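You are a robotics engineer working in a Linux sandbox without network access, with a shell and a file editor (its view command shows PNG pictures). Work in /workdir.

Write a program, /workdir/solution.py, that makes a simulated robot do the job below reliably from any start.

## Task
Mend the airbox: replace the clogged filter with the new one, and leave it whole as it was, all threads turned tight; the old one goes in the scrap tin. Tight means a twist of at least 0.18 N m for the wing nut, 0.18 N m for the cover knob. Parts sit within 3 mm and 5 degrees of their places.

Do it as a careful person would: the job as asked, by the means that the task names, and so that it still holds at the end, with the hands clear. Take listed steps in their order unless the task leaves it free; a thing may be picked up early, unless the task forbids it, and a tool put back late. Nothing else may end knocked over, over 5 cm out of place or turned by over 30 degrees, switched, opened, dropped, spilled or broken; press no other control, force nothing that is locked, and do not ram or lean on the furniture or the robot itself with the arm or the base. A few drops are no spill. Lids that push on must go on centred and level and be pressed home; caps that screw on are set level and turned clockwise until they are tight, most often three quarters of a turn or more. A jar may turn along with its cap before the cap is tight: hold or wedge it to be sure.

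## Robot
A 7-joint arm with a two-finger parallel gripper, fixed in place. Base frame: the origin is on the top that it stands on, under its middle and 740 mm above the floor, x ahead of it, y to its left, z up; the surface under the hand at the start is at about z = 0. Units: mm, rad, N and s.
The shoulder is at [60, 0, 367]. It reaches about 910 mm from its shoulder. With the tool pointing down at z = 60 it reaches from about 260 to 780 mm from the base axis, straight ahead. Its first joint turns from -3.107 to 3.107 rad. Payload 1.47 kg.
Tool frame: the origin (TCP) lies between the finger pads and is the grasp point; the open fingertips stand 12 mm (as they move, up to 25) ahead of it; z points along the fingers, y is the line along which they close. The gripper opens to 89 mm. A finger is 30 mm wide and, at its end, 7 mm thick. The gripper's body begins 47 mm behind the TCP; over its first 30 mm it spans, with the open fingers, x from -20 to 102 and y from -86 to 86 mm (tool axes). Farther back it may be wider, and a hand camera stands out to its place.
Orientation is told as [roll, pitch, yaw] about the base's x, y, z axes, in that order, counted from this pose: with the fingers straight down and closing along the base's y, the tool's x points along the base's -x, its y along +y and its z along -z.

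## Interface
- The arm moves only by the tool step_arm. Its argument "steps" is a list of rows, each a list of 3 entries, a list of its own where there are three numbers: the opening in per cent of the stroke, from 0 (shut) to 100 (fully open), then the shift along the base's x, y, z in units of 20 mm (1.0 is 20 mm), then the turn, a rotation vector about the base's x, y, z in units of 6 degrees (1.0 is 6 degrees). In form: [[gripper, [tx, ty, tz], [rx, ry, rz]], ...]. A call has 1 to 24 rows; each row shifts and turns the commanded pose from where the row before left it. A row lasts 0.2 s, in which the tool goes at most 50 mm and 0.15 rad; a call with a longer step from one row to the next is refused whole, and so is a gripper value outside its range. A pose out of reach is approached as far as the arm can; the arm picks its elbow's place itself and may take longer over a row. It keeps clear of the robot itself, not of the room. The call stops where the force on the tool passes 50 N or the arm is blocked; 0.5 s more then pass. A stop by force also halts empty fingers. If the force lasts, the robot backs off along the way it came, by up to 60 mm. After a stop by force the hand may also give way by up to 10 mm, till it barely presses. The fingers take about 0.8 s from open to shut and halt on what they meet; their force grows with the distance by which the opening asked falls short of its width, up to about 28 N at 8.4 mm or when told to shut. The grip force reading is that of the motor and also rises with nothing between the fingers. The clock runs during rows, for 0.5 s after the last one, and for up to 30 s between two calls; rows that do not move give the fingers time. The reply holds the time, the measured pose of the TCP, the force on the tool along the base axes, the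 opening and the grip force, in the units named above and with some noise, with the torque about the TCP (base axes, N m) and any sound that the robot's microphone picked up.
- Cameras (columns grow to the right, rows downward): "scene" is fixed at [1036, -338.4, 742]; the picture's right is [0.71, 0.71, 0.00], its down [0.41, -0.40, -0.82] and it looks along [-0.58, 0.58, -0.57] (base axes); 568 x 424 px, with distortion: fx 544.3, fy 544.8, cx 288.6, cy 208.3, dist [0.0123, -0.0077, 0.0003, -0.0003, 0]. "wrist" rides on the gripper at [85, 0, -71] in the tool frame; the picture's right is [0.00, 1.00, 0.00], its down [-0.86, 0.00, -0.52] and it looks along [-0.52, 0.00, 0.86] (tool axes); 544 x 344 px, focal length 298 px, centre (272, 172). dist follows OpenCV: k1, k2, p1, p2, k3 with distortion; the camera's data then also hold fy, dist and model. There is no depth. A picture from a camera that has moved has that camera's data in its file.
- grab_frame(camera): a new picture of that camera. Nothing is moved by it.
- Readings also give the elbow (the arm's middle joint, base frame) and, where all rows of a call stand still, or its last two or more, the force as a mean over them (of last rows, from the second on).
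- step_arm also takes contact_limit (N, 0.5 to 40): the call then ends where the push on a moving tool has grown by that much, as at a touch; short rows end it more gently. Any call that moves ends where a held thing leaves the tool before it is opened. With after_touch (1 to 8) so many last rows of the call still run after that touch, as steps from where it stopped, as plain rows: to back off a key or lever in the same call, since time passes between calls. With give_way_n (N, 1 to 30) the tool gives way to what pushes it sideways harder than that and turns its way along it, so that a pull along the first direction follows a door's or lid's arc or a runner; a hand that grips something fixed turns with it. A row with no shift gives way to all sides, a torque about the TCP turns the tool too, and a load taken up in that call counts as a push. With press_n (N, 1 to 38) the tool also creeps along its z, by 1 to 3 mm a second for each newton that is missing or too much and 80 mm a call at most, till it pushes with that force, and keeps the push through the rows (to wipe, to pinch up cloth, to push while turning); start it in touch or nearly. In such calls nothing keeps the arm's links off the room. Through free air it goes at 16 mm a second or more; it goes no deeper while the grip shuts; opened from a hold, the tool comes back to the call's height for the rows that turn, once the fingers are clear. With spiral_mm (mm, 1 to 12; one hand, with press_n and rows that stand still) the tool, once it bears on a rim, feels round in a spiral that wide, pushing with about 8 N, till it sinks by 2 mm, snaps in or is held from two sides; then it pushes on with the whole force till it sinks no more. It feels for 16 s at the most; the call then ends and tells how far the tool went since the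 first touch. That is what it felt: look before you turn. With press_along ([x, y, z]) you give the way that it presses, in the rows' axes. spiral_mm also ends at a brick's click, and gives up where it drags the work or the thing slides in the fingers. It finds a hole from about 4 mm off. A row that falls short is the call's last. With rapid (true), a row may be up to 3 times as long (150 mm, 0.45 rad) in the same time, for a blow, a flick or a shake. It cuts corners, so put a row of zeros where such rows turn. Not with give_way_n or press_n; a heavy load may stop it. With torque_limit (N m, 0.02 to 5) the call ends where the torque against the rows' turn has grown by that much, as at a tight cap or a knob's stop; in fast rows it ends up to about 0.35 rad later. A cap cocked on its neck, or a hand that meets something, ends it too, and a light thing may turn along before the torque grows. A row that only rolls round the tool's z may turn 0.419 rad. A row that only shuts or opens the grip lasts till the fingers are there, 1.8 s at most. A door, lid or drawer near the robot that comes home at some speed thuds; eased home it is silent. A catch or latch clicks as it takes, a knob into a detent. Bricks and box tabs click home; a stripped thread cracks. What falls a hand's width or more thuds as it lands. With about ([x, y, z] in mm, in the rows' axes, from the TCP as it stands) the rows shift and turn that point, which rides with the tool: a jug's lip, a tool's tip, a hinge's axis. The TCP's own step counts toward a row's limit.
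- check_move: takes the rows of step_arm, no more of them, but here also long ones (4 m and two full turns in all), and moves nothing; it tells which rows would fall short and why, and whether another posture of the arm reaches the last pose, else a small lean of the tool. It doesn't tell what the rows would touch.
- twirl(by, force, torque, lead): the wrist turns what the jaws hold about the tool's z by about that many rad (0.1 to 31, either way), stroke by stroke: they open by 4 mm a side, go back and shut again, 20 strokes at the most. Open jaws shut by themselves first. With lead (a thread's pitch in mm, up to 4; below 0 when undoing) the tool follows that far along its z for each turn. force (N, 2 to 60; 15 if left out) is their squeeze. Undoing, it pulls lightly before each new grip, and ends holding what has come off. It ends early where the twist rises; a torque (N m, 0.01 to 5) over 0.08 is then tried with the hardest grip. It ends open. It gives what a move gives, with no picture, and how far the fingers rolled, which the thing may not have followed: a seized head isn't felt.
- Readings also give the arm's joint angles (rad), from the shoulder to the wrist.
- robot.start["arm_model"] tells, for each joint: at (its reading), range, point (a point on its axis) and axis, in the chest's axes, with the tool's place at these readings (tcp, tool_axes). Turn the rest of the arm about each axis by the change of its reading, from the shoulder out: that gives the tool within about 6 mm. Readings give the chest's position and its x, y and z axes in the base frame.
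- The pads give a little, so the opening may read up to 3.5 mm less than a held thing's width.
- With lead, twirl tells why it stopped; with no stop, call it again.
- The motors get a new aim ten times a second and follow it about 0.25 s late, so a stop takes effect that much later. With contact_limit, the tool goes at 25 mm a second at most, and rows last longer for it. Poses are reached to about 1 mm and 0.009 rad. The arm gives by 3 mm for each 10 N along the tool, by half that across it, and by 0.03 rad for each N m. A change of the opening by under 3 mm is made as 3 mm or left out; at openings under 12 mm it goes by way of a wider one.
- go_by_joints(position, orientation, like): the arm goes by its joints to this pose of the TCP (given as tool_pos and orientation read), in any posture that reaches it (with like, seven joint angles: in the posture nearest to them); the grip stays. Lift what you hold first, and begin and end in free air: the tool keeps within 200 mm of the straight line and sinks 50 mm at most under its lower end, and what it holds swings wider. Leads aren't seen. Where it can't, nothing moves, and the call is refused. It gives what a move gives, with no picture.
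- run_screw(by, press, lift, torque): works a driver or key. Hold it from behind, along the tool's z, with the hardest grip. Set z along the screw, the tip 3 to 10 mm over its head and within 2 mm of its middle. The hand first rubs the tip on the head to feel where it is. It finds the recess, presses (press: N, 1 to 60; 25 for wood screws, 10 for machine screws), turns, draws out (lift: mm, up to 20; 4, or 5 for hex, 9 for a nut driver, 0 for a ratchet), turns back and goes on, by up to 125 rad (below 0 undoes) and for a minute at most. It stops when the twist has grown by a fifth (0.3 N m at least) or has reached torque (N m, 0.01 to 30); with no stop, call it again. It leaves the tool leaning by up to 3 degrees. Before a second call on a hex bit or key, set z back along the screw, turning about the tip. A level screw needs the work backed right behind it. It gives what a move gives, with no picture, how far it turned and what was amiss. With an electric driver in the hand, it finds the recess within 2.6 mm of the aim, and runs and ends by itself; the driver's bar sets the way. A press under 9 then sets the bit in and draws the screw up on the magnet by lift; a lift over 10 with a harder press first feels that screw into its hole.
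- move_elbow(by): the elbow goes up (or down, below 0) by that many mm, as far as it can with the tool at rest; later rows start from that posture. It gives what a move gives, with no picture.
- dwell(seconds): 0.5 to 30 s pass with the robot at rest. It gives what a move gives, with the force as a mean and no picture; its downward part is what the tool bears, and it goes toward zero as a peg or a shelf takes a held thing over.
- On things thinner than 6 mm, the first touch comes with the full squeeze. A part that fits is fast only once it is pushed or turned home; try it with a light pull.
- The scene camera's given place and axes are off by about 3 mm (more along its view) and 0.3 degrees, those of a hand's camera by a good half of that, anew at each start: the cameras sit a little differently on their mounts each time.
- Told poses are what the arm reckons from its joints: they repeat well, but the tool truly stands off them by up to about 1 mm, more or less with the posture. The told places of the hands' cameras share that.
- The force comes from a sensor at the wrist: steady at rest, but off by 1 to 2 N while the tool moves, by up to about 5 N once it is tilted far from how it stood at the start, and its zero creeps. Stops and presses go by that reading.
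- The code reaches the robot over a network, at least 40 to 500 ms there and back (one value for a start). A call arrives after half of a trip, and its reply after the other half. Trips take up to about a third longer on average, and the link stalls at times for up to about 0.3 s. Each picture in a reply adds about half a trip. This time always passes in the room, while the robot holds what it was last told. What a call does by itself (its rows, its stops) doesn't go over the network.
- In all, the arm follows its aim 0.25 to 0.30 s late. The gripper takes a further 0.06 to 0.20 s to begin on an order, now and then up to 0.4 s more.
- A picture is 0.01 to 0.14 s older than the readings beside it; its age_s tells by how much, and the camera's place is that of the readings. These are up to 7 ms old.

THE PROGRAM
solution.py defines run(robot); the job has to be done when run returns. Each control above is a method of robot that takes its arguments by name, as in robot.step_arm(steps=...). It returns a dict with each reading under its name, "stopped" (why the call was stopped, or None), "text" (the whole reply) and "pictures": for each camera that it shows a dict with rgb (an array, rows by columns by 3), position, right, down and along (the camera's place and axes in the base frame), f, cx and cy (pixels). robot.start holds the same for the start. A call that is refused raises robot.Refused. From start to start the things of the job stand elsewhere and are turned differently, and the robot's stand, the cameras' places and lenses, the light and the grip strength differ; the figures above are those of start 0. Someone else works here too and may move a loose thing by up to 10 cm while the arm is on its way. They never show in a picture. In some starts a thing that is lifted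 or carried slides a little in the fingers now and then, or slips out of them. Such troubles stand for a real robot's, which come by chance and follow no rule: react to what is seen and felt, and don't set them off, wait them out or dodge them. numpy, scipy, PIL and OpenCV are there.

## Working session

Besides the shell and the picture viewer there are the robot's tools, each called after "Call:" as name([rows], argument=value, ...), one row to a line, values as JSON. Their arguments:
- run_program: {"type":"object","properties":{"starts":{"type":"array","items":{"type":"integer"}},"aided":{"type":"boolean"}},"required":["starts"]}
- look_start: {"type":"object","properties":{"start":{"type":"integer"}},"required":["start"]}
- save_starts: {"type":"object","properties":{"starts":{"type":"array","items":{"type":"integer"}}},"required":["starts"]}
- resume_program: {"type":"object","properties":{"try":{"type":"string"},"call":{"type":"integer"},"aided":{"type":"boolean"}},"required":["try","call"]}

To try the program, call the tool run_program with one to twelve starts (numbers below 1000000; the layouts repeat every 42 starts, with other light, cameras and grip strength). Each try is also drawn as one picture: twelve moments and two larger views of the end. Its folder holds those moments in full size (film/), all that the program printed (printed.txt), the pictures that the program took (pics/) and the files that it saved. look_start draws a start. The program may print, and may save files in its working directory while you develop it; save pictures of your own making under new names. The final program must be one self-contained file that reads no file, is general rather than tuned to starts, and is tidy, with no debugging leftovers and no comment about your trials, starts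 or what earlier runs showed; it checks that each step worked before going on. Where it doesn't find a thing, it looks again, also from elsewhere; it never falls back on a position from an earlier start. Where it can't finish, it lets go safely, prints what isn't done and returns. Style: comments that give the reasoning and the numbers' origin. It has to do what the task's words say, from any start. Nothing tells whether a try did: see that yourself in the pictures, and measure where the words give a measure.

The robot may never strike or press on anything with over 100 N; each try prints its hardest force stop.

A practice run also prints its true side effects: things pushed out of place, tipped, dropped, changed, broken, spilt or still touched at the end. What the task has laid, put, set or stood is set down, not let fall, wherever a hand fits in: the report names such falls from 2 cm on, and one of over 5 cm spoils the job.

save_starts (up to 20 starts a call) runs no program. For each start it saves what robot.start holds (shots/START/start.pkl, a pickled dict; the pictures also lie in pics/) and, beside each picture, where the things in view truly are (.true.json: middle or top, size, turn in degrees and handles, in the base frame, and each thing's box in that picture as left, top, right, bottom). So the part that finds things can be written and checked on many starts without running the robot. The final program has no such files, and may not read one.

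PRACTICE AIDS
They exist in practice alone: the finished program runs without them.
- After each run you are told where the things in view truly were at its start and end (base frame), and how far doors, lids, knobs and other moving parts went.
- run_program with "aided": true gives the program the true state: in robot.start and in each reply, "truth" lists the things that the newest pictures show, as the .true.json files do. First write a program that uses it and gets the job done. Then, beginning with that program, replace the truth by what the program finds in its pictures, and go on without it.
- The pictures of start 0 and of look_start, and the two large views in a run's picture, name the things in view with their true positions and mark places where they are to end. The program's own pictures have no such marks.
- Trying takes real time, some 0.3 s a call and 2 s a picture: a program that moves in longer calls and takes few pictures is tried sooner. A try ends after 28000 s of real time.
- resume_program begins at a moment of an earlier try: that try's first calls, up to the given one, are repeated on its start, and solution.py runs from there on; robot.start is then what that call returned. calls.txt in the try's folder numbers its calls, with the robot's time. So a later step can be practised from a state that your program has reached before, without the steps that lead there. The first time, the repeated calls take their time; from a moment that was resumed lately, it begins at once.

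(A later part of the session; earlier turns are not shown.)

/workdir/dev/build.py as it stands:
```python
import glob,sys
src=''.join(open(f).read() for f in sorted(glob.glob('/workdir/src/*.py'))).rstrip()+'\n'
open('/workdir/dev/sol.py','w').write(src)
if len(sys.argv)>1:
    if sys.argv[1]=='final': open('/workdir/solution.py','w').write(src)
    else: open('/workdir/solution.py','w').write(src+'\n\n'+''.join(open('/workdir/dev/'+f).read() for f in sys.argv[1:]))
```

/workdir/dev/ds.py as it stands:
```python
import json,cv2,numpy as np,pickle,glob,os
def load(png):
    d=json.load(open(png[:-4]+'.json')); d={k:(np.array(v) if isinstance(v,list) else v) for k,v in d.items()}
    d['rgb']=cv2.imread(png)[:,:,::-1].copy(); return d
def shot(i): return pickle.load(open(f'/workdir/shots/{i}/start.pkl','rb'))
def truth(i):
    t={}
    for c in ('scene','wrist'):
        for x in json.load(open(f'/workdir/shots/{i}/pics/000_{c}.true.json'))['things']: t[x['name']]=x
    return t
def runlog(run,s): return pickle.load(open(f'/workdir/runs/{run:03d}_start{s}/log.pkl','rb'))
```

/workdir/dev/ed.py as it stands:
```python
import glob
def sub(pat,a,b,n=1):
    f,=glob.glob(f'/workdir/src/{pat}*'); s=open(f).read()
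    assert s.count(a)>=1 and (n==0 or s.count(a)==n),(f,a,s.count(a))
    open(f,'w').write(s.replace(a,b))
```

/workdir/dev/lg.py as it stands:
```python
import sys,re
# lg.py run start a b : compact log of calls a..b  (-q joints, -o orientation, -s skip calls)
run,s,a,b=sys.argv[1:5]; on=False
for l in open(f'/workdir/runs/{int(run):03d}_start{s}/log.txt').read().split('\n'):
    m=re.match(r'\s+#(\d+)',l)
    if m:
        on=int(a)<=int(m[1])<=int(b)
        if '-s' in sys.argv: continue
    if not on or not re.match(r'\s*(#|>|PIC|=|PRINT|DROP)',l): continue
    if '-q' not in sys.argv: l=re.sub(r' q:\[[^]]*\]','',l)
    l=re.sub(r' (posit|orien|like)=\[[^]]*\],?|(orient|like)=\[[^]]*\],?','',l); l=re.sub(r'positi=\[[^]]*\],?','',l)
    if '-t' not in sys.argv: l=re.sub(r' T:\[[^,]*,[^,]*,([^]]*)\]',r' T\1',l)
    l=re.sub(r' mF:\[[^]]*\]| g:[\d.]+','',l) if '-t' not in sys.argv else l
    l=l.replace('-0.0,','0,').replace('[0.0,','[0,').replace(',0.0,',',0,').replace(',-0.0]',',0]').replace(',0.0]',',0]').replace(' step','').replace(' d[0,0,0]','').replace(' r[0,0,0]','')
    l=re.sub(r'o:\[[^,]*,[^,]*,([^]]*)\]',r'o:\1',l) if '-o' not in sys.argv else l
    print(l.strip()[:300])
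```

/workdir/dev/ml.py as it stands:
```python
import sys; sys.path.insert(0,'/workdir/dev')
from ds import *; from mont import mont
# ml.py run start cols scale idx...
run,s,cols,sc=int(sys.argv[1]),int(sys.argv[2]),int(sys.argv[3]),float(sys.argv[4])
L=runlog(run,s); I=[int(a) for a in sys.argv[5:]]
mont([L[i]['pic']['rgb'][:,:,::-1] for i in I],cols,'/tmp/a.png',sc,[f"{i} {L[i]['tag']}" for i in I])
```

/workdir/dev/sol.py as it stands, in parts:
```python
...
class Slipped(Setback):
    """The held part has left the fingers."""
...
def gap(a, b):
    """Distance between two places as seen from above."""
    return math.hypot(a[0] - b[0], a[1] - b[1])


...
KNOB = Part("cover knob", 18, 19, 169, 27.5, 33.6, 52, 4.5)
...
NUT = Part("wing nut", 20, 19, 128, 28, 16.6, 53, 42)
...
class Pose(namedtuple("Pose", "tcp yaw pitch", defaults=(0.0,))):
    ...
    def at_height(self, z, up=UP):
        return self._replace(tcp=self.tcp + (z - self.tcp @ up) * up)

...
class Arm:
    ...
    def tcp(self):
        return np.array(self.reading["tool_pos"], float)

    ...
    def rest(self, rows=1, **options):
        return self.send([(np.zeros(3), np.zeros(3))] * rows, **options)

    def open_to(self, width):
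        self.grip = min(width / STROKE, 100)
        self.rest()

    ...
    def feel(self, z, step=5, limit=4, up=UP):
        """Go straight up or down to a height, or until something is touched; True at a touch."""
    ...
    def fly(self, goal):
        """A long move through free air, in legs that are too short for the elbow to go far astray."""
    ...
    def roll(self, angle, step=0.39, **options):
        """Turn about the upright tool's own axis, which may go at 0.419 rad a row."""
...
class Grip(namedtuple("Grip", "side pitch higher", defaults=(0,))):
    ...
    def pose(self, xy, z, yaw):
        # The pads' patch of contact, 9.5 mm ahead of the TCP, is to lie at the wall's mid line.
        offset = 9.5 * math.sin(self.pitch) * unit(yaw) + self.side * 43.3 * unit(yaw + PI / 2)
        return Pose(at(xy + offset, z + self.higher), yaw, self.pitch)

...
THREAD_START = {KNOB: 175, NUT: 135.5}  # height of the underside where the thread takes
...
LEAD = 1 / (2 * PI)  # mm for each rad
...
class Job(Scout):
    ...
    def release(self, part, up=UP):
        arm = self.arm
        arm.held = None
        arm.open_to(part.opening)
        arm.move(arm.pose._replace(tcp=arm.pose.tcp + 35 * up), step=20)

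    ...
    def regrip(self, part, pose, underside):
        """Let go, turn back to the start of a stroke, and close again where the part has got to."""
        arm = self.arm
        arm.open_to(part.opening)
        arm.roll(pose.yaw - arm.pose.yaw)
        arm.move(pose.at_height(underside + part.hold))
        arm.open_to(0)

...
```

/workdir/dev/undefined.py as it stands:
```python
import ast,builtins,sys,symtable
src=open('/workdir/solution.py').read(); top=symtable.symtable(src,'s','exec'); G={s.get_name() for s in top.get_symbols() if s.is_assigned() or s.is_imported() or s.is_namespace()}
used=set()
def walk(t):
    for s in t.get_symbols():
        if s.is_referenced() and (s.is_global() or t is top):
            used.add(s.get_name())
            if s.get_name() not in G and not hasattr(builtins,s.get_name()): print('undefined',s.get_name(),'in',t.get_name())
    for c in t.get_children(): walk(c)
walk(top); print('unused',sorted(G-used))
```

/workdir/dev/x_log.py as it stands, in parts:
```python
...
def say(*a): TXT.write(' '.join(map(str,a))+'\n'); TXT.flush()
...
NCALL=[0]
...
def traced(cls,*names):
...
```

```bash
cd /workdir && python3 - <<'E'
import sys; sys.path.insert(0,'dev')
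from ed import sub
sub('60','''# Pitches for handling a fallen part. Below the first the camera meets the bench, beyond the
# last the arm runs out of reach; a part on its side falls upright once it is raised by 0.8 rad.
PITCHES = (-0.35, 0, 0.35, 0.7, 1.0)''','''# Pitches for handling a fallen part; beyond them the camera, or the box opposite it, nears the bench.
# A part on its side falls upright once it is raised by 0.8 rad; the knob on its head tips at 1.14 rad.
PITCHES = (-0.45, -0.2, 0, 0.35, 0.7, 0.85, 1.0)''')
sub('60','''        if arm.width < part.width / 2:
            self.release(part)
''','''        if arm.width < part.width / 2:
            self.room.barred.append(pose)
            self.release(part)
''')
sub('60','''            arm.roll(stroke)
            # A light pull tells whether the thread still holds.
            if not arm.feel(arm.pose.tcp[2] + 9, step=1.5, limit=7):
                return
            self.regrip(part, pose, min(part.seat + (n + 1) * stroke * LEAD, THREAD_START[part]))
''','''            # A light pull tells whether the thread holds; a part that has fallen back on the stud lies loose.
            if not arm.feel(arm.pose.tcp[2] + 9, step=1.5, limit=7):
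                return
            self.regrip(part, pose, min(part.seat + n * stroke * LEAD, THREAD_START[part]))
            arm.roll(stroke)
''')
sub('15','n = math.ceil(abs(angle) / step)','n = max(1, math.ceil(abs(angle) / step))')
E
cat > dev/x_drop8.py <<'E'
# ======== development: the whole job, with the nut and the knob let fall back onto the stud, and the knob once from 100 mm
import random
traced(Job,'turn_over','make_ready')
_lift=Job.lift; DONE={}
def lift(self,more=0):
    arm=self.arm; part,grip=arm.held; names=[f.name for f in traceback.extract_stack()]
    if part in THREAD_START and part not in DONE and part not in self.loose:
        DONE[part]=1; random.seed(int(self.axis.sum()*1e5)+len(part.name))
        arm.feel(arm.pose.tcp[2]+random.uniform(2,45 if part is NUT else 12),limit=15); arm.held=None; arm.open_to(part.opening); arm.rest(3)
        raise Slipped('let fall')
    _lift(self,more)
Job.lift=lift
_sd=Job.set_down
def set_down(self,pose,early):
    arm=self.arm; part,grip=arm.held
    if part is KNOB and 'low' not in DONE:
        DONE['low']=1; arm.fly(pose.at_height(pose.tcp[2]+48)); arm.held=None; arm.open_to(part.opening); arm.rest(3)
        raise Slipped('let fall')
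    _sd(self,pose,early)
Job.set_down=set_down
_pt=Job.plan_turn
def plan_turn(self,part,lie):
    r=_pt(self,part,lie); say('PLAN',part.name,'r',round(gap(lie.xy,self.axis)),'tilt',round(lie.tilt,1),'merit',round(r[0],1),'pitch',r[1].pitch,r[2].pitch,f'#{NCALL[0]}'); return r
Job.plan_turn=plan_turn
E
python3 dev/build.py x_log.py x_trace.py x_drop8.py && python3 dev/undefined.py
```

```text
unused ['STK']
```

Call:
run_program(starts=[127,131,132,133,135,138,139,141,144,151,152,154], aided=true)

```text
start 127: the program ran to its end; ended at 808 s after 507 calls; force stops 0; side effects: none; picture: runs/046_start127/film.png
truly, at the start (base frame, mm): new filter middle [144.0, -488.0, 23.0], turned 30.0 degrees; airbox cover middle [290.0, -630.0, 117.0], turned -90.0 degrees; cover knob middle [290.0, -630.0, 178.0], turned -90.0 degrees; air scrap top [200.0, -789.0, 4.0], turned -122.0 degrees
truly, at the end (base frame, mm): new filter middle [144.0, -488.0, 23.0], turned 30.0 degrees; airbox cover middle [290.0, -629.0, 117.0], turned -90.0 degrees; cover knob middle [281.0, -638.0, 185.0], turned 134.0 degrees; air scrap top [200.0, -789.0, 4.0], turned -122.0 degrees; scrap tin middle [200.0, -789.0, 14.0], turned -122.0 degrees; leaflet middle [525.0, -657.0, 133.0], turned -82.0 degrees; rocker arm middle [98.0, -930.0, 7.0], turned -102.0 degrees
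cover knob: the hand has met something. #115
cover knob: the cover knob was not found. #203
cover knob: the cover knob was missed. #212
cover knob: the cover knob was not found. #304
cover knob: the cover knob was missed. #313
cover knob: the cover knob was not found. #403
cover knob: the cover knob was missed. #413
Giving up: the cover knob was not found. Not done: take off the cover knob, take off the c #506

start 131: the program ran to its end; ended at 1855 s after 1053 calls; force stops 0; side effects: none; picture: runs/046_start131/film.png
truly, at the start (base frame, mm): new filter middle [275.0, 377.0, 23.0], turned -6.0 degrees; airbox cover middle [430.0, 290.0, 117.0], turned 0.0 degrees; cover knob middle [430.0, 290.0, 178.0], turned 0.0 degrees; air scrap top [530.0, 159.0, 4.0], turned 16.0 degrees; vent plug middle [-5.0, 258.0, 9.0], turned 0.0 degrees; gear cover middle [-100.0, 345.0, 23.0], turned 0.0 degrees; oil seal middle [-60.0, 258.0, 4.0], turned 0.0 degrees
truly, at the end (base frame, mm): airbox cover middle [430.0, 291.0, 117.0], turned 0.0 degrees; cover knob middle [430.0, 290.0, 178.0], turned 55.0 degrees; clogged filter middle [527.0, 161.0, 27.0], turned -1.0 degrees; air scrap top [530.0, 159.0, 4.0], turned 16.0 degrees; scrap tin middle [530.0, 159.0, 14.0], turned 16.0 degrees; leaflet middle [587.0, 568.0, 133.0], turned 3.0 degrees
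cover knob: it slipped out of the fingers. #794
cover knob: it slipped out of the fingers. #854
The airbox is mended, and the clogged filter is in the tin. #1050

start 132: the program ran to its end; ended at 1479 s after 884 calls; force stops 0; side effects: none; picture: runs/046_start132/film.png
truly, at the start (base frame, mm): new filter middle [219.0, -344.0, 23.0], turned 175.0 degrees; airbox cover middle [290.0, -530.0, 117.0], turned -90.0 degrees; cover knob middle [290.0, -530.0, 178.0], turned -90.0 degrees; air scrap top [282.0, -785.0, 4.0], turned -68.0 degrees; gear cover middle [345.0, 0.0, 23.0], turned -90.0 degrees
truly, at the end (base frame, mm): airbox cover middle [290.0, -531.0, 117.0], turned -75.0 degrees; cover knob middle [290.0, -530.0, 178.0], turned 151.0 degrees; clogged filter middle [290.0, -783.0, 27.0], turned -56.0 degrees; air scrap top [282.0, -785.0, 4.0], turned -68.0 degrees; scrap tin middle [282.0, -785.0, 14.0], turned -68.0 degrees; leaflet middle [556.0, -742.0, 133.0], turned -89.0 degrees
new filter: it slipped out of the fingers. #467
cover: it slipped out of the fingers. #739
The airbox is mended, and the clogged filter is in the tin. #880

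start 133: the program ran to its end; ended at 1426 s after 802 calls; force stops 0; side effects: none; picture: runs/046_start133/film.png
truly, at the start (base frame, mm): new filter middle [59.0, 394.0, 23.0], turned 141.0 degrees; airbox cover middle [170.0, 509.0, 117.0], turned 45.0 degrees; cover knob middle [170.0, 509.0, 178.0], turned 45.0 degrees; air scrap top [367.0, 640.0, 4.0], turned 36.0 degrees
truly, at the end (base frame, mm): airbox cover middle [170.0, 510.0, 117.0], turned 45.0 degrees; cover knob middle [170.0, 509.0, 178.0], turned -70.0 degrees; clogged filter middle [372.0, 645.0, 27.0], turned 44.0 degrees; air scrap top [367.0, 640.0, 4.0], turned 36.0 degrees; leaflet middle [49.0, 715.0, 133.0], turned 44.0 degrees; scrap tin middle [367.0, 640.0, 14.0], turned 36.0 degrees
The airbox is mended, and the clogged filter is in the tin. #801

start 135: the program ran to its end; ended at 1494 s after 826 calls; force stops 0; side effects: none; picture: runs/046_start135/film.png
truly, at the start (base frame, mm): new filter middle [262.0, 260.0, 23.0], turned -122.0 degrees; airbox cover middle [430.0, 290.0, 117.0], turned 0.0 degrees; cover knob middle [430.0, 290.0, 178.0], turned 0.0 degrees; air scrap top [664.0, 269.0, 4.0], turned -37.0 degrees
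truly, at the end (base frame, mm): airbox cover middle [430.0, 291.0, 117.0], turned 1.0 degrees; cover knob middle [430.0, 290.0, 178.0], turned -130.0 degrees; clogged filter middle [661.0, 268.0, 27.0], turned -1.0 degrees; air scrap top [664.0, 269.0, 4.0], turned -37.0 degrees; leaflet middle [513.0, 571.0, 133.0], turned -2.0 degrees; scrap tin middle [664.0, 269.0, 14.0], turned -37.0 degrees
cover knob: the cover knob was missed. #107
The airbox is mended, and the clogged filter is in the tin. #825

start 138: the program ran to its end; ended at 1084 s after 712 calls; force stops 0; side effects: none; picture: runs/046_start138/film.png
truly, at the start (base frame, mm): new filter middle [341.0, 79.0, 23.0], turned -121.0 degrees; airbox cover middle [380.0, 240.0, 117.0], turned 0.0 degrees; cover knob middle [380.0, 240.0, 178.0], turned 0.0 degrees; air scrap top [616.0, 203.0, 4.0], turned -14.0 degrees; leaflet middle [523.0, 485.0, 133.0], turned 10.0 degrees
truly, at the end (base frame, mm): airbox cover middle [381.0, 240.0, 117.0], turned 0.0 degrees; cover knob middle [380.0, 240.0, 178.0], turned -21.0 degrees; clogged filter middle [622.0, 206.0, 27.0], turned -1.0 degrees; air scrap top [616.0, 203.0, 4.0], turned -14.0 degrees; leaflet middle [523.0, 485.0, 133.0], turned 10.0 degrees; scrap tin middle [616.0, 203.0, 14.0], turned -14.0 degrees
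The airbox is mended, and the clogged filter is in the tin. #711

start 139: the program ran to its end; ended at 1167 s after 701 calls; force stops 0; side effects: none; picture: runs/046_start139/film.png
truly, at the start (base frame, mm): new filter middle [269.0, 189.0, 23.0], turned 109.0 degrees; airbox cover middle [430.0, 290.0, 117.0], turned 0.0 degrees; cover knob middle [430.0, 290.0, 178.0], turned 0.0 degrees; air scrap top [617.0, 279.0, 4.0], turned 6.0 degrees; leaflet middle [502.0, 523.0, 133.0], turned -9.0 degrees
truly, at the end (base frame, mm): airbox cover middle [431.0, 290.0, 117.0], turned 0.0 degrees; cover knob middle [430.0, 290.0, 178.0], turned 49.0 degrees; clogged filter middle [612.0, 279.0, 27.0], turned 1.0 degrees; air scrap top [617.0, 279.0, 4.0], turned 6.0 degrees; leaflet middle [502.0, 523.0, 133.0], turned -9.0 degrees; scrap tin middle [617.0, 279.0, 14.0], turned 6.0 degrees
The airbox is mended, and the clogged filter is in the tin. #700

start 141: the program ran to its end; ended at 1327 s after 831 calls; force stops 0; side effects: none; picture: runs/046_start141/film.png
truly, at the start (base frame, mm): new filter middle [248.0, 366.0, 23.0], turned 88.0 degrees; airbox cover middle [241.0, 580.0, 117.0], turned 45.0 degrees; cover knob middle [241.0, 580.0, 178.0], turned 45.0 degrees; air scrap top [449.0, 584.0, 4.0], turned 32.0 degrees
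truly, at the end (base frame, mm): airbox cover middle [240.0, 581.0, 117.0], turned 45.0 degrees; cover knob middle [241.0, 580.0, 178.0], turned -7.0 degrees; clogged filter middle [442.0, 585.0, 27.0], turned 26.0 degrees; air scrap top [449.0, 584.0, 4.0], turned 32.0 degrees; leaflet middle [145.0, 834.0, 133.0], turned 50.0 degrees; scrap tin middle [449.0, 584.0, 14.0], turned 32.0 degrees
cover: it slipped out of the fingers. #246
The airbox is mended, and the clogged filter is in the tin. #829

start 144: the program ran to its end; ended at 1240 s after 715 calls; force stops 0; side effects: none; picture: runs/046_start144/film.png
truly, at the start (base frame, mm): new filter middle [186.0, -423.0, 23.0], turned 39.0 degrees; airbox cover middle [290.0, -530.0, 117.0], turned -90.0 degrees; cover knob middle [290.0, -530.0, 178.0], turned -90.0 degrees; air scrap top [255.0, -741.0, 4.0], turned -112.0 degrees; leaflet middle [521.0, -552.0, 133.0], turned -95.0 degrees; vent plug middle [258.0, -95.0, 9.0], turned -90.0 degrees; gear cover middle [345.0, 0.0, 23.0], turned -90.0 degrees
truly, at the end (base frame, mm): airbox cover middle [291.0, -530.0, 117.0], turned -90.0 degrees; cover knob middle [290.0, -530.0, 178.0], turned -136.0 degrees; clogged filter middle [260.0, -736.0, 27.0], turned -140.0 degrees; air scrap top [255.0, -741.0, 4.0], turned -112.0 degrees; leaflet middle [521.0, -552.0, 133.0], turned -95.0 degrees; scrap tin middle [255.0, -741.0, 14.0], turned -112.0 degrees
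filter lid: the filter lid has been moved. #430
The airbox is mended, and the clogged filter is in the tin. #714

start 151: the program ran to its end; ended at 1283 s after 813 calls; force stops 0; side effects: none; picture: runs/046_start151/film.png
truly, at the start (base frame, mm): new filter middle [60.0, 396.0, 23.0], turned -77.0 degrees; airbox cover middle [170.0, 580.0, 117.0], turned 45.0 degrees; cover knob middle [170.0, 580.0, 178.0], turned 45.0 degrees; air scrap top [304.0, 696.0, 4.0], turned 39.0 degrees
truly, at the end (base frame, mm): airbox cover middle [169.0, 581.0, 117.0], turned 45.0 degrees; cover knob middle [170.0, 580.0, 178.0], turned -69.0 degrees; clogged filter middle [298.0, 695.0, 27.0], turned 28.0 degrees; air scrap top [304.0, 696.0, 4.0], turned 39.0 degrees; leaflet middle [47.0, 814.0, 133.0], turned 54.0 degrees; scrap tin middle [304.0, 696.0, 14.0], turned 39.0 degrees
The airbox is mended, and the clogged filter is in the tin. #812

start 152: the program ran to its end; ended at 937 s after 661 calls; force stops 0; side effects: air knob on the floor; picture: runs/046_start152/film.png
truly, at the start (base frame, mm): new filter middle [277.0, 306.0, 23.0], turned 37.0 degrees; airbox cover middle [170.0, 509.0, 117.0], turned 45.0 degrees; cover knob middle [170.0, 509.0, 178.0], turned 45.0 degrees; air scrap top [342.0, 625.0, 4.0], turned 53.0 degrees
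truly, at the end (base frame, mm): new filter middle [277.0, 306.0, 23.0], turned 37.0 degrees; airbox cover middle [170.0, 510.0, 117.0], turned 45.0 degrees; air scrap top [342.0, 625.0, 4.0], turned 53.0 degrees; scrap tin middle [342.0, 625.0, 14.0], turned 53.0 degrees
cover knob: the cover knob was missed. #105
cover knob: the fallen cover knob was missed. #225
cover knob: it slipped out of the fingers. #317
cover knob: the cover knob was not found. #419
cover knob: the cover knob was missed. #428
cover knob: the cover knob was not found. #537
cover knob: the cover knob was missed. #547
Giving up: the cover knob was not found. Not done: take off the cover knob, take off the c #659

start 154: the program ran to its end; ended at 1207 s after 727 calls; force stops 0; side effects: none; picture: runs/046_start154/film.png
truly, at the start (base frame, mm): new filter middle [201.0, 154.0, 23.0], turned 51.0 degrees; airbox cover middle [380.0, 240.0, 117.0], turned 0.0 degrees; cover knob middle [380.0, 240.0, 178.0], turned 0.0 degrees; air scrap top [557.0, 162.0, 4.0], turned 14.0 degrees; leaflet middle [458.0, 462.0, 133.0], turned 2.0 degrees
truly, at the end (base frame, mm): airbox cover middle [379.0, 241.0, 117.0], turned 0.0 degrees; cover knob middle [380.0, 240.0, 178.0], turned 85.0 degrees; clogged filter middle [559.0, 165.0, 27.0], turned 0.0 degrees; air scrap top [557.0, 162.0, 4.0], turned 14.0 degrees; leaflet middle [458.0, 462.0, 133.0], turned 2.0 degrees; scrap tin middle [557.0, 162.0, 14.0], turned 14.0 degrees
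new filter: the new filter has been moved. #377
The airbox is mended, and the clogged filter is in the tin. #726
```

```bash
cd /workdir; for s in 127 131 132 133 135 138 139 141 144 151 152 154; do echo == $s; grep "^PLAN\|^DROP\|^HIGH" runs/046_start$s/log.txt | grep -v "HIGH.*\(stand_up\|search\)" | cut -c1-120 | sed 's/cover knob/K/; s/\.0//g'; done
```

```text
== 127
DROP K hand [290, -631, 218] fall 191 r 0 -> [290, -630, 184] tilt 0 moved 1 #97
DROP K hand [110, -631, 76] fall 48 r 180 -> [284, -637, 184] tilt 48 moved 174 #126
== 131
DROP K hand [430, 291, 214] fall 186 r 0 -> [424, 297, 184] tilt 48 moved 8 #96
DROP K hand [610, 332, 76] fall 48 r 184 -> [602, 300, 10] tilt 180 moved 33 #116
PLAN K r 172 tilt 3.1 merit 4.6 pitch -0.45 1 #144
PLAN K r 223 tilt 1.6 merit 5.4 pitch 0 -0.45 #195
DROP wing nut hand [430, 292, 214] fall 186 r 1 -> [430, 290, 145] tilt 0 moved 2 #384
PLAN K r 248 tilt 0 merit 5.9 pitch -0.2 -0.2 #513
PLAN K r 259 tilt 0 merit 5.9 pitch -0.2 -0.2 #783
DROP K hand [290, 74, 130] fall 103 r 259 -> [452, -60, 10] tilt 180 moved 210 #798
PLAN K r 352 tilt 3.1 merit 4.7 pitch -0.45 1 #838
DROP K hand [631, 391, 79] fall 51 r 224 -> [673, 320, 10] tilt 180 moved 83 #858
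PLAN K r 245 tilt 3.1 merit 4.7 pitch -0.45 1 #888
PLAN K r 227 tilt 1.6 merit 5.4 pitch 0 -0.45 #934
== 132
DROP K hand [290, -530, 213] fall 186 r 0 -> [290, -530, 184] tilt 0 moved 0 #98
DROP K hand [371, -370, 75] fall 48 r 179 -> [340, -332, 10] tilt 180 moved 49 #118
PLAN K r 204 tilt 3.1 merit 4.7 pitch -0.45 1 #142
PLAN K r 317 tilt 1.6 merit 5.8 pitch 0 1 #192
DROP wing nut hand [291, -530, 208] fall 180 r 0 -> [290, -530, 145] tilt 0 moved 1 #381
DROP new filter hand [176, -346, 152] fall 106 r 217 -> [221, -347, 23] tilt 0 moved 45 #471
DROP cover hand [391, -341, 226] fall 109 r 214 -> [384, -354, 51] tilt 0 moved 15 #743
== 133
DROP K hand [170, 508, 219] fall 192 r 1 -> [170, 509, 184] tilt 0 moved 1 #95
DROP K hand [370, 479, 76] fall 48 r 202 -> [330, 441, 10] tilt 180 moved 55 #122
PLAN K r 175 tilt 3.1 merit 4.7 pitch -0.45 1 #147
PLAN K r 300 tilt 1.6 merit 5.8 pitch 0 1 #191
DROP wing nut hand [170, 509, 198] fall 170 r 0 -> [170, 509, 145] tilt 0 moved 0 #379
== 135
DROP K hand [430, 290, 216] fall 189 r 1 -> [427, 310, 181] tilt 74 moved 20 #97
PLAN K r 53 tilt 0 merit 6 pitch 0 0 #121
DROP K hand [531, 49, 74] fall 46 r 261 -> [534, 30, 10] tilt 180 moved 20 #145
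PLAN K r 281 tilt 3.1 merit 4.7 pitch -0.45 1 #171
PLAN K r 297 tilt 1.6 merit 5.8 pitch 0 1 #218
DROP wing nut hand [430, 290, 178] fall 150 r 0 -> [430, 290, 145] tilt 0 moved 0 #404
== 138
DROP K hand [380, 240, 223] fall 196 r 0 -> [380, 240, 184] tilt 0 moved 1 #95
DROP K hand [491, 81, 75] fall 48 r 194 -> [490, 80, 10] tilt 0 moved 1 #114
DROP wing nut hand [380, 241, 186] fall 158 r 0 -> [380, 240, 145] tilt 0 moved 1 #283
== 139
DROP K hand [430, 291, 217] fall 189 r 0 -> [430, 290, 184] tilt 0 moved 1 #94
DROP K hand [260, 340, 75] fall 47 r 177 -> [259, 340, 10] tilt 0 moved 1 #121
DROP wing nut hand [430, 290, 178] fall 150 r 0 -> [430, 290, 145] tilt 0 moved 1 #287
== 141
DROP K hand [240, 581, 222] fall 195 r 0 -> [241, 580, 184] tilt 0 moved 1 #97
DROP K hand [79, 511, 76] fall 48 r 175 -> [47, 463, 10] tilt 180 moved 58 #115
PLAN K r 227 tilt 3.1 merit 4.7 pitch -0.45 1 #140
PLAN K r 216 tilt 1.6 merit 5.8 pitch 0 1 #184
DROP cover hand [240, 580, 228] fall 112 r 0 -> [242, 580, 120] tilt 3 moved 2 #250
DROP wing nut hand [240, 581, 188] fall 160 r 1 -> [241, 580, 145] tilt 0 moved 1 #393
== 144
DROP K hand [290, -530, 219] fall 191 r 0 -> [290, -530, 184] tilt 0 moved 0 #97
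DROP K hand [330, -359, 75] fall 48 r 175 -> [330, -359, 10] tilt 0 moved 0 #116
DROP wing nut hand [291, -529, 179] fall 151 r 0 -> [290, -530, 145] tilt 0 moved 1 #284
== 151
DROP K hand [170, 580, 218] fall 190 r 1 -> [170, 580, 184] tilt 0 moved 0 #95
DROP K hand [280, 440, 75] fall 48 r 178 -> [281, 389, 10] tilt 180 moved 51 #121
PLAN K r 220 tilt 3.1 merit 4.7 pitch -0.45 1 #145
PLAN K r 292 tilt 1.6 merit 5.8 pitch 0 1 #190
DROP wing nut hand [170, 580, 187] fall 159 r 0 -> [170, 580, 145] tilt 0 moved 0 #379
== 152
DROP K hand [172, 508, 216] fall 188 r 0 -> [188, 501, 181] tilt 73 moved 18 #95
PLAN K r 55 tilt 0 merit 6 pitch 0 0 #119
DROP K hand [-50, 408, 74] fall 46 r 243 -> [-52, 412, 10] tilt 180 moved 4 #145
PLAN K r 242 tilt 3.1 merit 4.7 pitch -0.45 1 #199
PLAN K r 281 tilt 3.1 merit 4.7 pitch -0.45 1 #250
PLAN K r 326 tilt 1.6 merit 5.6 pitch 0 1 #305
DROP K hand [452, 362, 224] fall 197 r 317 -> [769, -53, -730] tilt 180 moved 522 #321
== 154
DROP K hand [379, 241, 221] fall 194 r 1 -> [380, 240, 184] tilt 0 moved 1 #95
DROP K hand [449, 51, 75] fall 48 r 202 -> [442, 56, 10] tilt 0 moved 9 #121
DROP wing nut hand [379, 240, 196] fall 168 r 0 -> [380, 240, 145] tilt 0 moved 1 #288
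```

```bash
cd /workdir && python3 dev/lg.py 046 127 88 127 -o | grep -v "^=" | cut -c1-190 | sed -E 's/(new filter|airbox cover):\[[^]]*\]y[-0-9]+t[0-9]+//g'; python3 dev/lg.py 046 131 97 112 -o | grep -v "^=" | cut -c1-190
```

```text
#88 174 n1 g0  p:[290.3,-630.8,202.5] o:[-0.002,0.005,-0.782] T-0.01 w:33.3
#89 178 n14 g0 r[0,0,5.24]  p:[289.7,-631.3,202.8] o:[-0.002,0.002,-1.827] F:[-0.2,0.5,0.3] T0.01 w:33.3
#90 181 n6 g0 d[0,0,9.0] contac=7 p:[289.6,-631.3,211.7] o:[0,0.002,-1.833] F:[0.2,0.1,0.1] T0.01 w:33.3
>> park #90
#91 182 n2 g0 d[0,0,7.0] contac=15 p:[289.8,-631.1,218.3] o:[0,0.002,-1.834] F:[0.1,0,-0.1] T0.01 w:33.3
#92 184 n1 g58  p:[289.7,-631.2,218.3] o:[0,0.002,-1.834] T0.01 w:52.5
#93 185 n3 g58  p:[289.7,-631.2,218.3] o:[0,0.002,-1.834] T0.01 w:52.5
PRINT Trying again with the cover knob: let fall.
> after_slip cover knob #93
#94 187 n1 g58  p:[289.7,-631.2,218.3] o:[0,0.002,-1.834] T0.02 w:52.5
DROP cover knob hand [290.0, -631.0, 218.0] fall 191 r 0 -> [290.0, -630.0, 184.0] tilt 0 moved 1 #97
> take_off cover knob #97
>> pick_up cover knob #97
>>> unscrew cover knob #97
#98 192 n1 g58 d[0,0,21.7]  p:[289.9,-630.7,240.0] o:[0,0.003,-1.833] F:[0.3,0.1,0.1] T0.02 w:52.5
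#99 196 n14 g58 r[0,0,-5.24]  p:[288.8,-631.2,240.6] o:[0.002,-0.002,-0.791] F:[0.1,0.1,0.7] T0.02 w:52.5
#100 198 go_b   p:[289.2,-630.9,240.9] o:[0,0,-0.794] F:[0.3,0.2,0.1] T0.02 w:52.5
#101 199 n1 g58 d[0.5,-0.1,-0.9] r[0,0,0.01]  p:[289.0,-630.8,239.3] o:[0.002,0.001,-0.785] F:[0.2,0.1,0.2] T0.01 w:52.5
#102 200 n1 g58  p:[289.0,-630.8,239.4] o:[0.002,0.001,-0.785] T0.02 w:52.5
#103 202 n3 g58 d[0,0,-11.3] contac=4 p:[289.8,-631.4,228.4] o:[0.002,0.001,-0.785] F:[0.3,0.1,0.2] T0.02 w:52.5
#104 203 n1 g58 d[0.2,-0.1,0]  p:[289.7,-631.3,228.4] o:[0.002,0.001,-0.785] F:[0.3,0,0.1] T0.02 w:52.5
>>>> close_on cover knob #104
#105 206 n7 g58 d[0,0,-32.0] contac=4 p:[290.1,-631.5,196.3] o:[0.002,0.001,-0.785] F:[0.3,0.1,0.2] T0.01 w:52.5
#106 208 n1 g0  p:[290.6,-631.1,196.5] o:[0.004,0.002,-0.783] T0.01 w:33.3
#107 210 n6 g0 d[0,0,9.0] contac=7 p:[288.5,-632.8,201.4] o:[0,0,-0.787] F:[-1.4,1.9,6.0] T0.03 w:33.3 stopped in row 4:TOUCH
#108 212 n1 g58  p:[288.2,-633.0,201.5] o:[-0.002,0,-0.787] T0.02 w:52.2
#109 213 n1 g58  p:[288.3,-633.0,201.5] o:[-0.002,0,-0.787] T0.02 w:52.2
#110 214 n1 g58 d[0,0.1,-4.9]  p:[285.7,-634.0,194.6] o:[-0.009,-0.005,-0.786] F:[-2.9,-3.6,2.8] T0.02 w:53.3
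#111 216 n2 g58  p:[285.7,-634.0,194.7] o:[-0.009,-0.005,-0.786] T0.02 w:53.3
#112 217 n1 g58 d[4.0,3.0,1.8] r[0.01,0,0]  p:[287.3,-632.5,198.0] o:[-0.007,-0.002,-0.791] F:[-5.9,-3.9,5.2] T0.01 w:53.6
#113 218 n2 g58  p:[287.3,-632.6,198.0] o:[-0.007,0,-0.791] T0.01 w:53.6
#114 220 n1 g58 d[2.4,1.6,-1.5] r[0,0,0.01]  p:[287.5,-632.5,198.0] o:[-0.005,0,-0.785] F:[-8.3,-4.0,6.3] T-0.03 w:54.0
#115 221 n2 g58  p:[287.5,-632.5,197.9] o:[-0.005,-0.002,-0.787] T-0.02 w:54.0
PRINT Trying again with the cover knob: the hand has met something.
> park #115
#116 224 n6 g58 d[0,0,27.1] contac=15 p:[295.4,-626.4,218.6] o:[0.019,0.004,-0.779] F:[0.3,0.3,0.2] T0.01 w:52.2
#117 226 n6 g58 d[-177.8,1.5,0]  p:[118.7,-625.7,219.1] o:[0.019,0.002,-0.777] F:[0.3,0,0] T0.03 w:52.2
#118 227 n2 g58  p:[118.4,-625.6,218.9] o:[0.019,0.003,-0.778] T0.01 w:52.2
#119 229 n2 g58 d[-8.7,-5.4,-0.3] r[-0.02,0.01,-0.01]  p:[109.5,-631.2,218.6] o:[0.007,0,-0.778] F:[0.4,0.2,0.3] T0.02 w:52.2
#120 231 n5 g58 d[0.1,0.1,-143.1]  p:[109.6,-631.0,75.0] o:[0,0,-0.787] F:[0.4,0.2,0.2] T0.02 w:52.2
#121 232 n1 g58  p:[109.8,-631.0,75.5] o:[0,0,-0.785] T0.03 w:52.2
#122 234 n3 g58  p:[109.8,-631.0,75.5] o:[0,0,-0.785] T0.03 w:52.2
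PRINT Trying again with the cover knob: let fall.
> after_slip cover knob #122
#123 235 n1 g58  p:[109.7,-631.0,75.5] o:[0,0,-0.785] T0.03 w:52.2
DROP cover knob hand [110.0, -631.0, 76.0] fall 48 r 180 -> [284.0, -637.0, 184.0] tilt 48 moved 174 #126
> take_off cover knob #126
>> sight cover knob #126
>>> stand_up cover knob #126
#127 242 n4 g58 d[0,0,164.6]  p:[109.5,-630.5,241.0] o:[0,-0.002,-0.785] F:[0.3,0.1,0.5] T0.02 w:52.2
#97 168 n1 g58 d[0,0,26.3]  p:[430.3,292.0,240.0] o:[0.002,-0.002,0.262] F:[-0.1,0.2,0.2] T0.01 w:52.4
#98 172 n14 g58 r[0,0,-5.24]  p:[429.9,291.9,240.0] o:[-0.002,-0.002,1.302] F:[-0.2,-0.2,0.4] T0.0 w:52.4
#99 173 n1 g58 d[-0.1,0,0]  p:[429.9,291.9,239.9] o:[-0.002,-0.002,1.307] F:[-0.2,-0.2,0.5] T0.0 w:52.4
#100 174 n1 g58  p:[429.9,291.9,240.0] o:[-0.002,-0.002,1.307] T0.0 w:52.4
#101 175 n3 g58 d[0,0,-11.5] contac=4 p:[429.6,291.6,228.7] o:[-0.002,-0.002,1.307] F:[-0.1,0,0.3] T0.01 w:52.4
#102 176 n1 g58  p:[429.6,291.6,228.7] o:[-0.002,-0.002,1.307] T0.0 w:52.4
>>>> close_on cover knob #102
#103 178 n7 g58 d[0,0,-32.1] contac=4 p:[429.9,291.3,196.3] o:[-0.002,-0.002,1.307] F:[-0.4,-0.2,0.3] T0.01 w:52.4
#104 180 n1 g0  p:[425.3,295.2,197.1] o:[0.003,0.002,1.312] T-0.01 w:34.8
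#105 182 n6 g0 d[0,0,9.0] contac=7 p:[424.9,294.0,202.2] o:[0.007,0.005,1.313] F:[-6.4,3.3,-2.4] T0.01 w:34.4
>> park #105
#106 184 n5 g0 d[0,0,22.8] contac=15 p:[430.0,291.6,228.6] o:[-0.002,0,1.309] F:[-0.2,-0.3,-0.1] T0.01 w:34.4
#107 186 n6 g0 r[0,0,2.22]  p:[429.7,291.7,228.7] o:[0,0.002,-2.754] F:[0,0.1,0.2] T0.01 w:34.4
#108 187 go_b   p:[429.9,291.8,228.4] o:[0,0.002,-2.758] F:[-0.2,0,0.2] T0.0 w:34.4
#109 190 n7 g0 d[180.1,39.9,0.2] r[0,0,-0.12]  p:[610.3,331.6,228.4] o:[-0.003,0,-2.878] F:[-0.1,0,0.1] T0.01 w:34.4
#110 192 n6 g0 d[-0.1,0,-153.0]  p:[610.1,331.6,76.4] o:[-0.003,0.003,-2.88] F:[-0.3,-0.3,0.1] T0.02 w:34.4
#111 193 n1 g58  p:[609.6,331.6,75.9] o:[0.002,-0.005,-2.88] T0.01 w:52.0
#112 195 n3 g58  p:[609.6,331.6,75.9] o:[0.002,-0.005,-2.878] T0.01 w:52.0
PRINT Trying again with the cover knob: let fall.
> after_slip cover knob #112
```

```bash
cd /workdir && grep "PIC.*search_cover" runs/046_start127/log.txt | head -4 | cut -c1-30; n=$(grep "PIC.*search_cover" runs/046_start127/log.txt | head -4 | awk '{print $2}' | tr '\n' ' '); python3 dev/ml.py 046 127 2 1 $n
```

```text
   PIC 34 sight/stand_up/searc
   PIC 35 sight/stand_up/searc
   PIC 36 sight/stand_up/searc
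   PIC 37 sight/stand_up/searc
```

View /tmp/a.png

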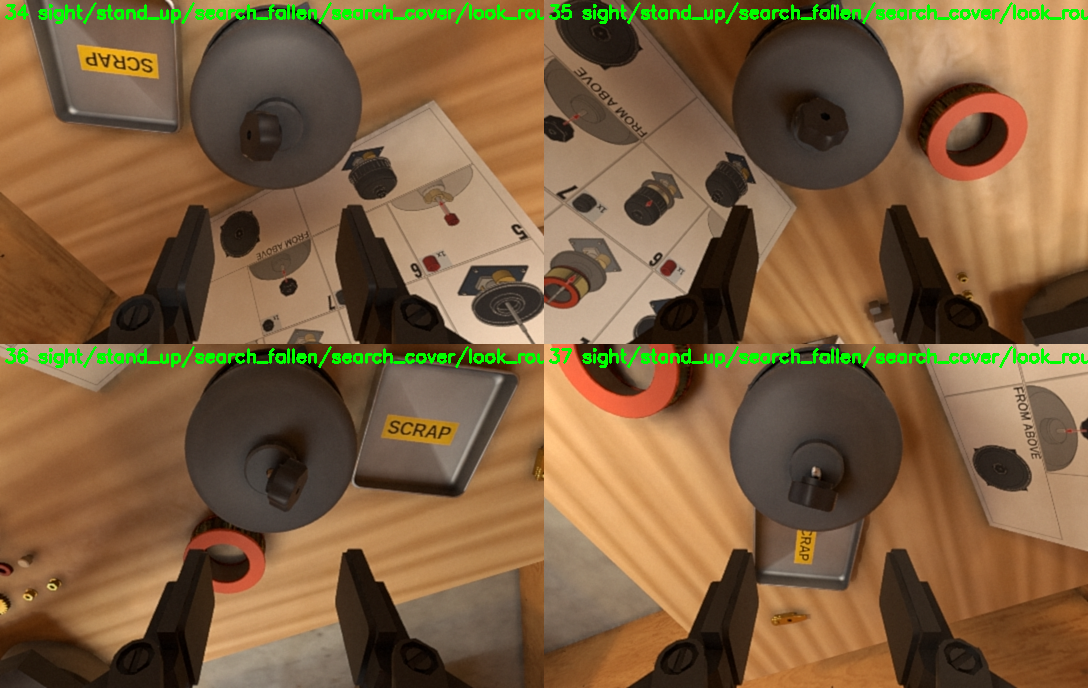

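```bash
cd /workdir && for a in "127 208 212" "127 309 313" "135 103 107" "152 101 105"; do python3 dev/lg.py 046 $a -o | grep "^#" | cut -c1-150; echo; done
```

```text
#208 362 n1 g58 d[0.2,-0.1,0]  p:[289.3,-631.0,228.8] o:[0.002,0.003,-0.789] F:[0.5,0.3,0.3] T0.01 w:52.2
#209 365 n7 g58 d[0,0,-32.1] contac=4 p:[288.2,-632.0,197.0] o:[0.002,-0.004,-0.781] F:[-1.2,-1.0,1.7] T0.03 w:52.5
#210 367 n1 g0  p:[282.5,-636.4,202.3] o:[-0.019,-0.009,-0.792] T-0.01 w:25.5
#211 369 n1 g58  p:[282.6,-636.4,202.3] o:[-0.021,-0.009,-0.792] T0.02 w:52.2
#212 371 n2 g58 d[0,0,35.0]  p:[288.8,-630.7,230.8] o:[-0.003,-0.004,-0.784] F:[0.5,0.4,0] T0.01 w:52.2

#309 512 n1 g58 d[0.9,0.9,0]  p:[289.2,-630.7,228.3] o:[0.001,-0.003,-0.787] F:[0.1,0.4,0.4] T0.01 w:52.2
#310 514 n7 g58 d[0,0,-31.9] contac=4 p:[289.1,-630.9,196.0] o:[0.001,-0.003,-0.787] F:[0.3,0.3,0.3] T0.01 w:52.2
#311 516 n1 g0  p:[281.9,-635.0,197.5] o:[-0.009,-0.004,-0.792] T-0.01 w:24.1
#312 518 n1 g58  p:[281.7,-635.0,197.4] o:[-0.005,-0.002,-0.793] T0.02 w:51.4
#313 520 n2 g58 d[0,0,35.0]  p:[289.8,-630.2,231.1] o:[0,-0.004,-0.784] F:[0.4,0.3,0.3] T0.02 w:51.4

#103 182 n1 g58 d[0.1,0,0]  p:[429.9,289.9,228.8] o:[-0.002,0,1.304] F:[0.1,-0.2,-0.2] T0.01 w:51.1
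#104 184 n7 g58 d[0,0,-32.1] contac=4 p:[430.3,290.3,196.2] o:[0,0.002,1.309] F:[-0.3,0.1,-0.4] T0.01 w:51.1
#105 186 n1 g0  p:[429.9,290.5,196.5] o:[0,0.002,1.311] T0.02 w:5.2
#106 188 n1 g58  p:[430.8,290.1,195.8] o:[-0.002,0.002,1.307] T0.01 w:52.5
#107 189 n2 g58 d[0,0,35.0]  p:[430.5,290.1,231.3] o:[-0.002,0,1.307] F:[-0.3,0.2,-0.3] T0.0 w:52.5

#101 170 n1 g58 d[0,0.1,0]  p:[171.4,508.9,228.5] o:[-0.003,-0.002,1.832] F:[-0.2,0,0.4] T0.0 w:52.1
#102 172 n7 g58 d[0,0,-32.0] contac=4 p:[171.1,508.7,196.3] o:[-0.003,0,1.832] F:[0.3,-0.3,0.6] T0.0 w:52.1
#103 174 n1 g0  p:[170.4,508.5,196.4] o:[-0.002,0,1.832] T0.01 w:5.5
#104 176 n1 g58  p:[171.7,508.5,196.7] o:[-0.003,-0.002,1.831] T0.0 w:52.1
#105 177 n2 g58 d[0,0,35.0]  p:[171.4,508.4,230.9] o:[-0.002,0.002,1.831] F:[-0.1,0.2,0.1] T0.0 w:52.1
```

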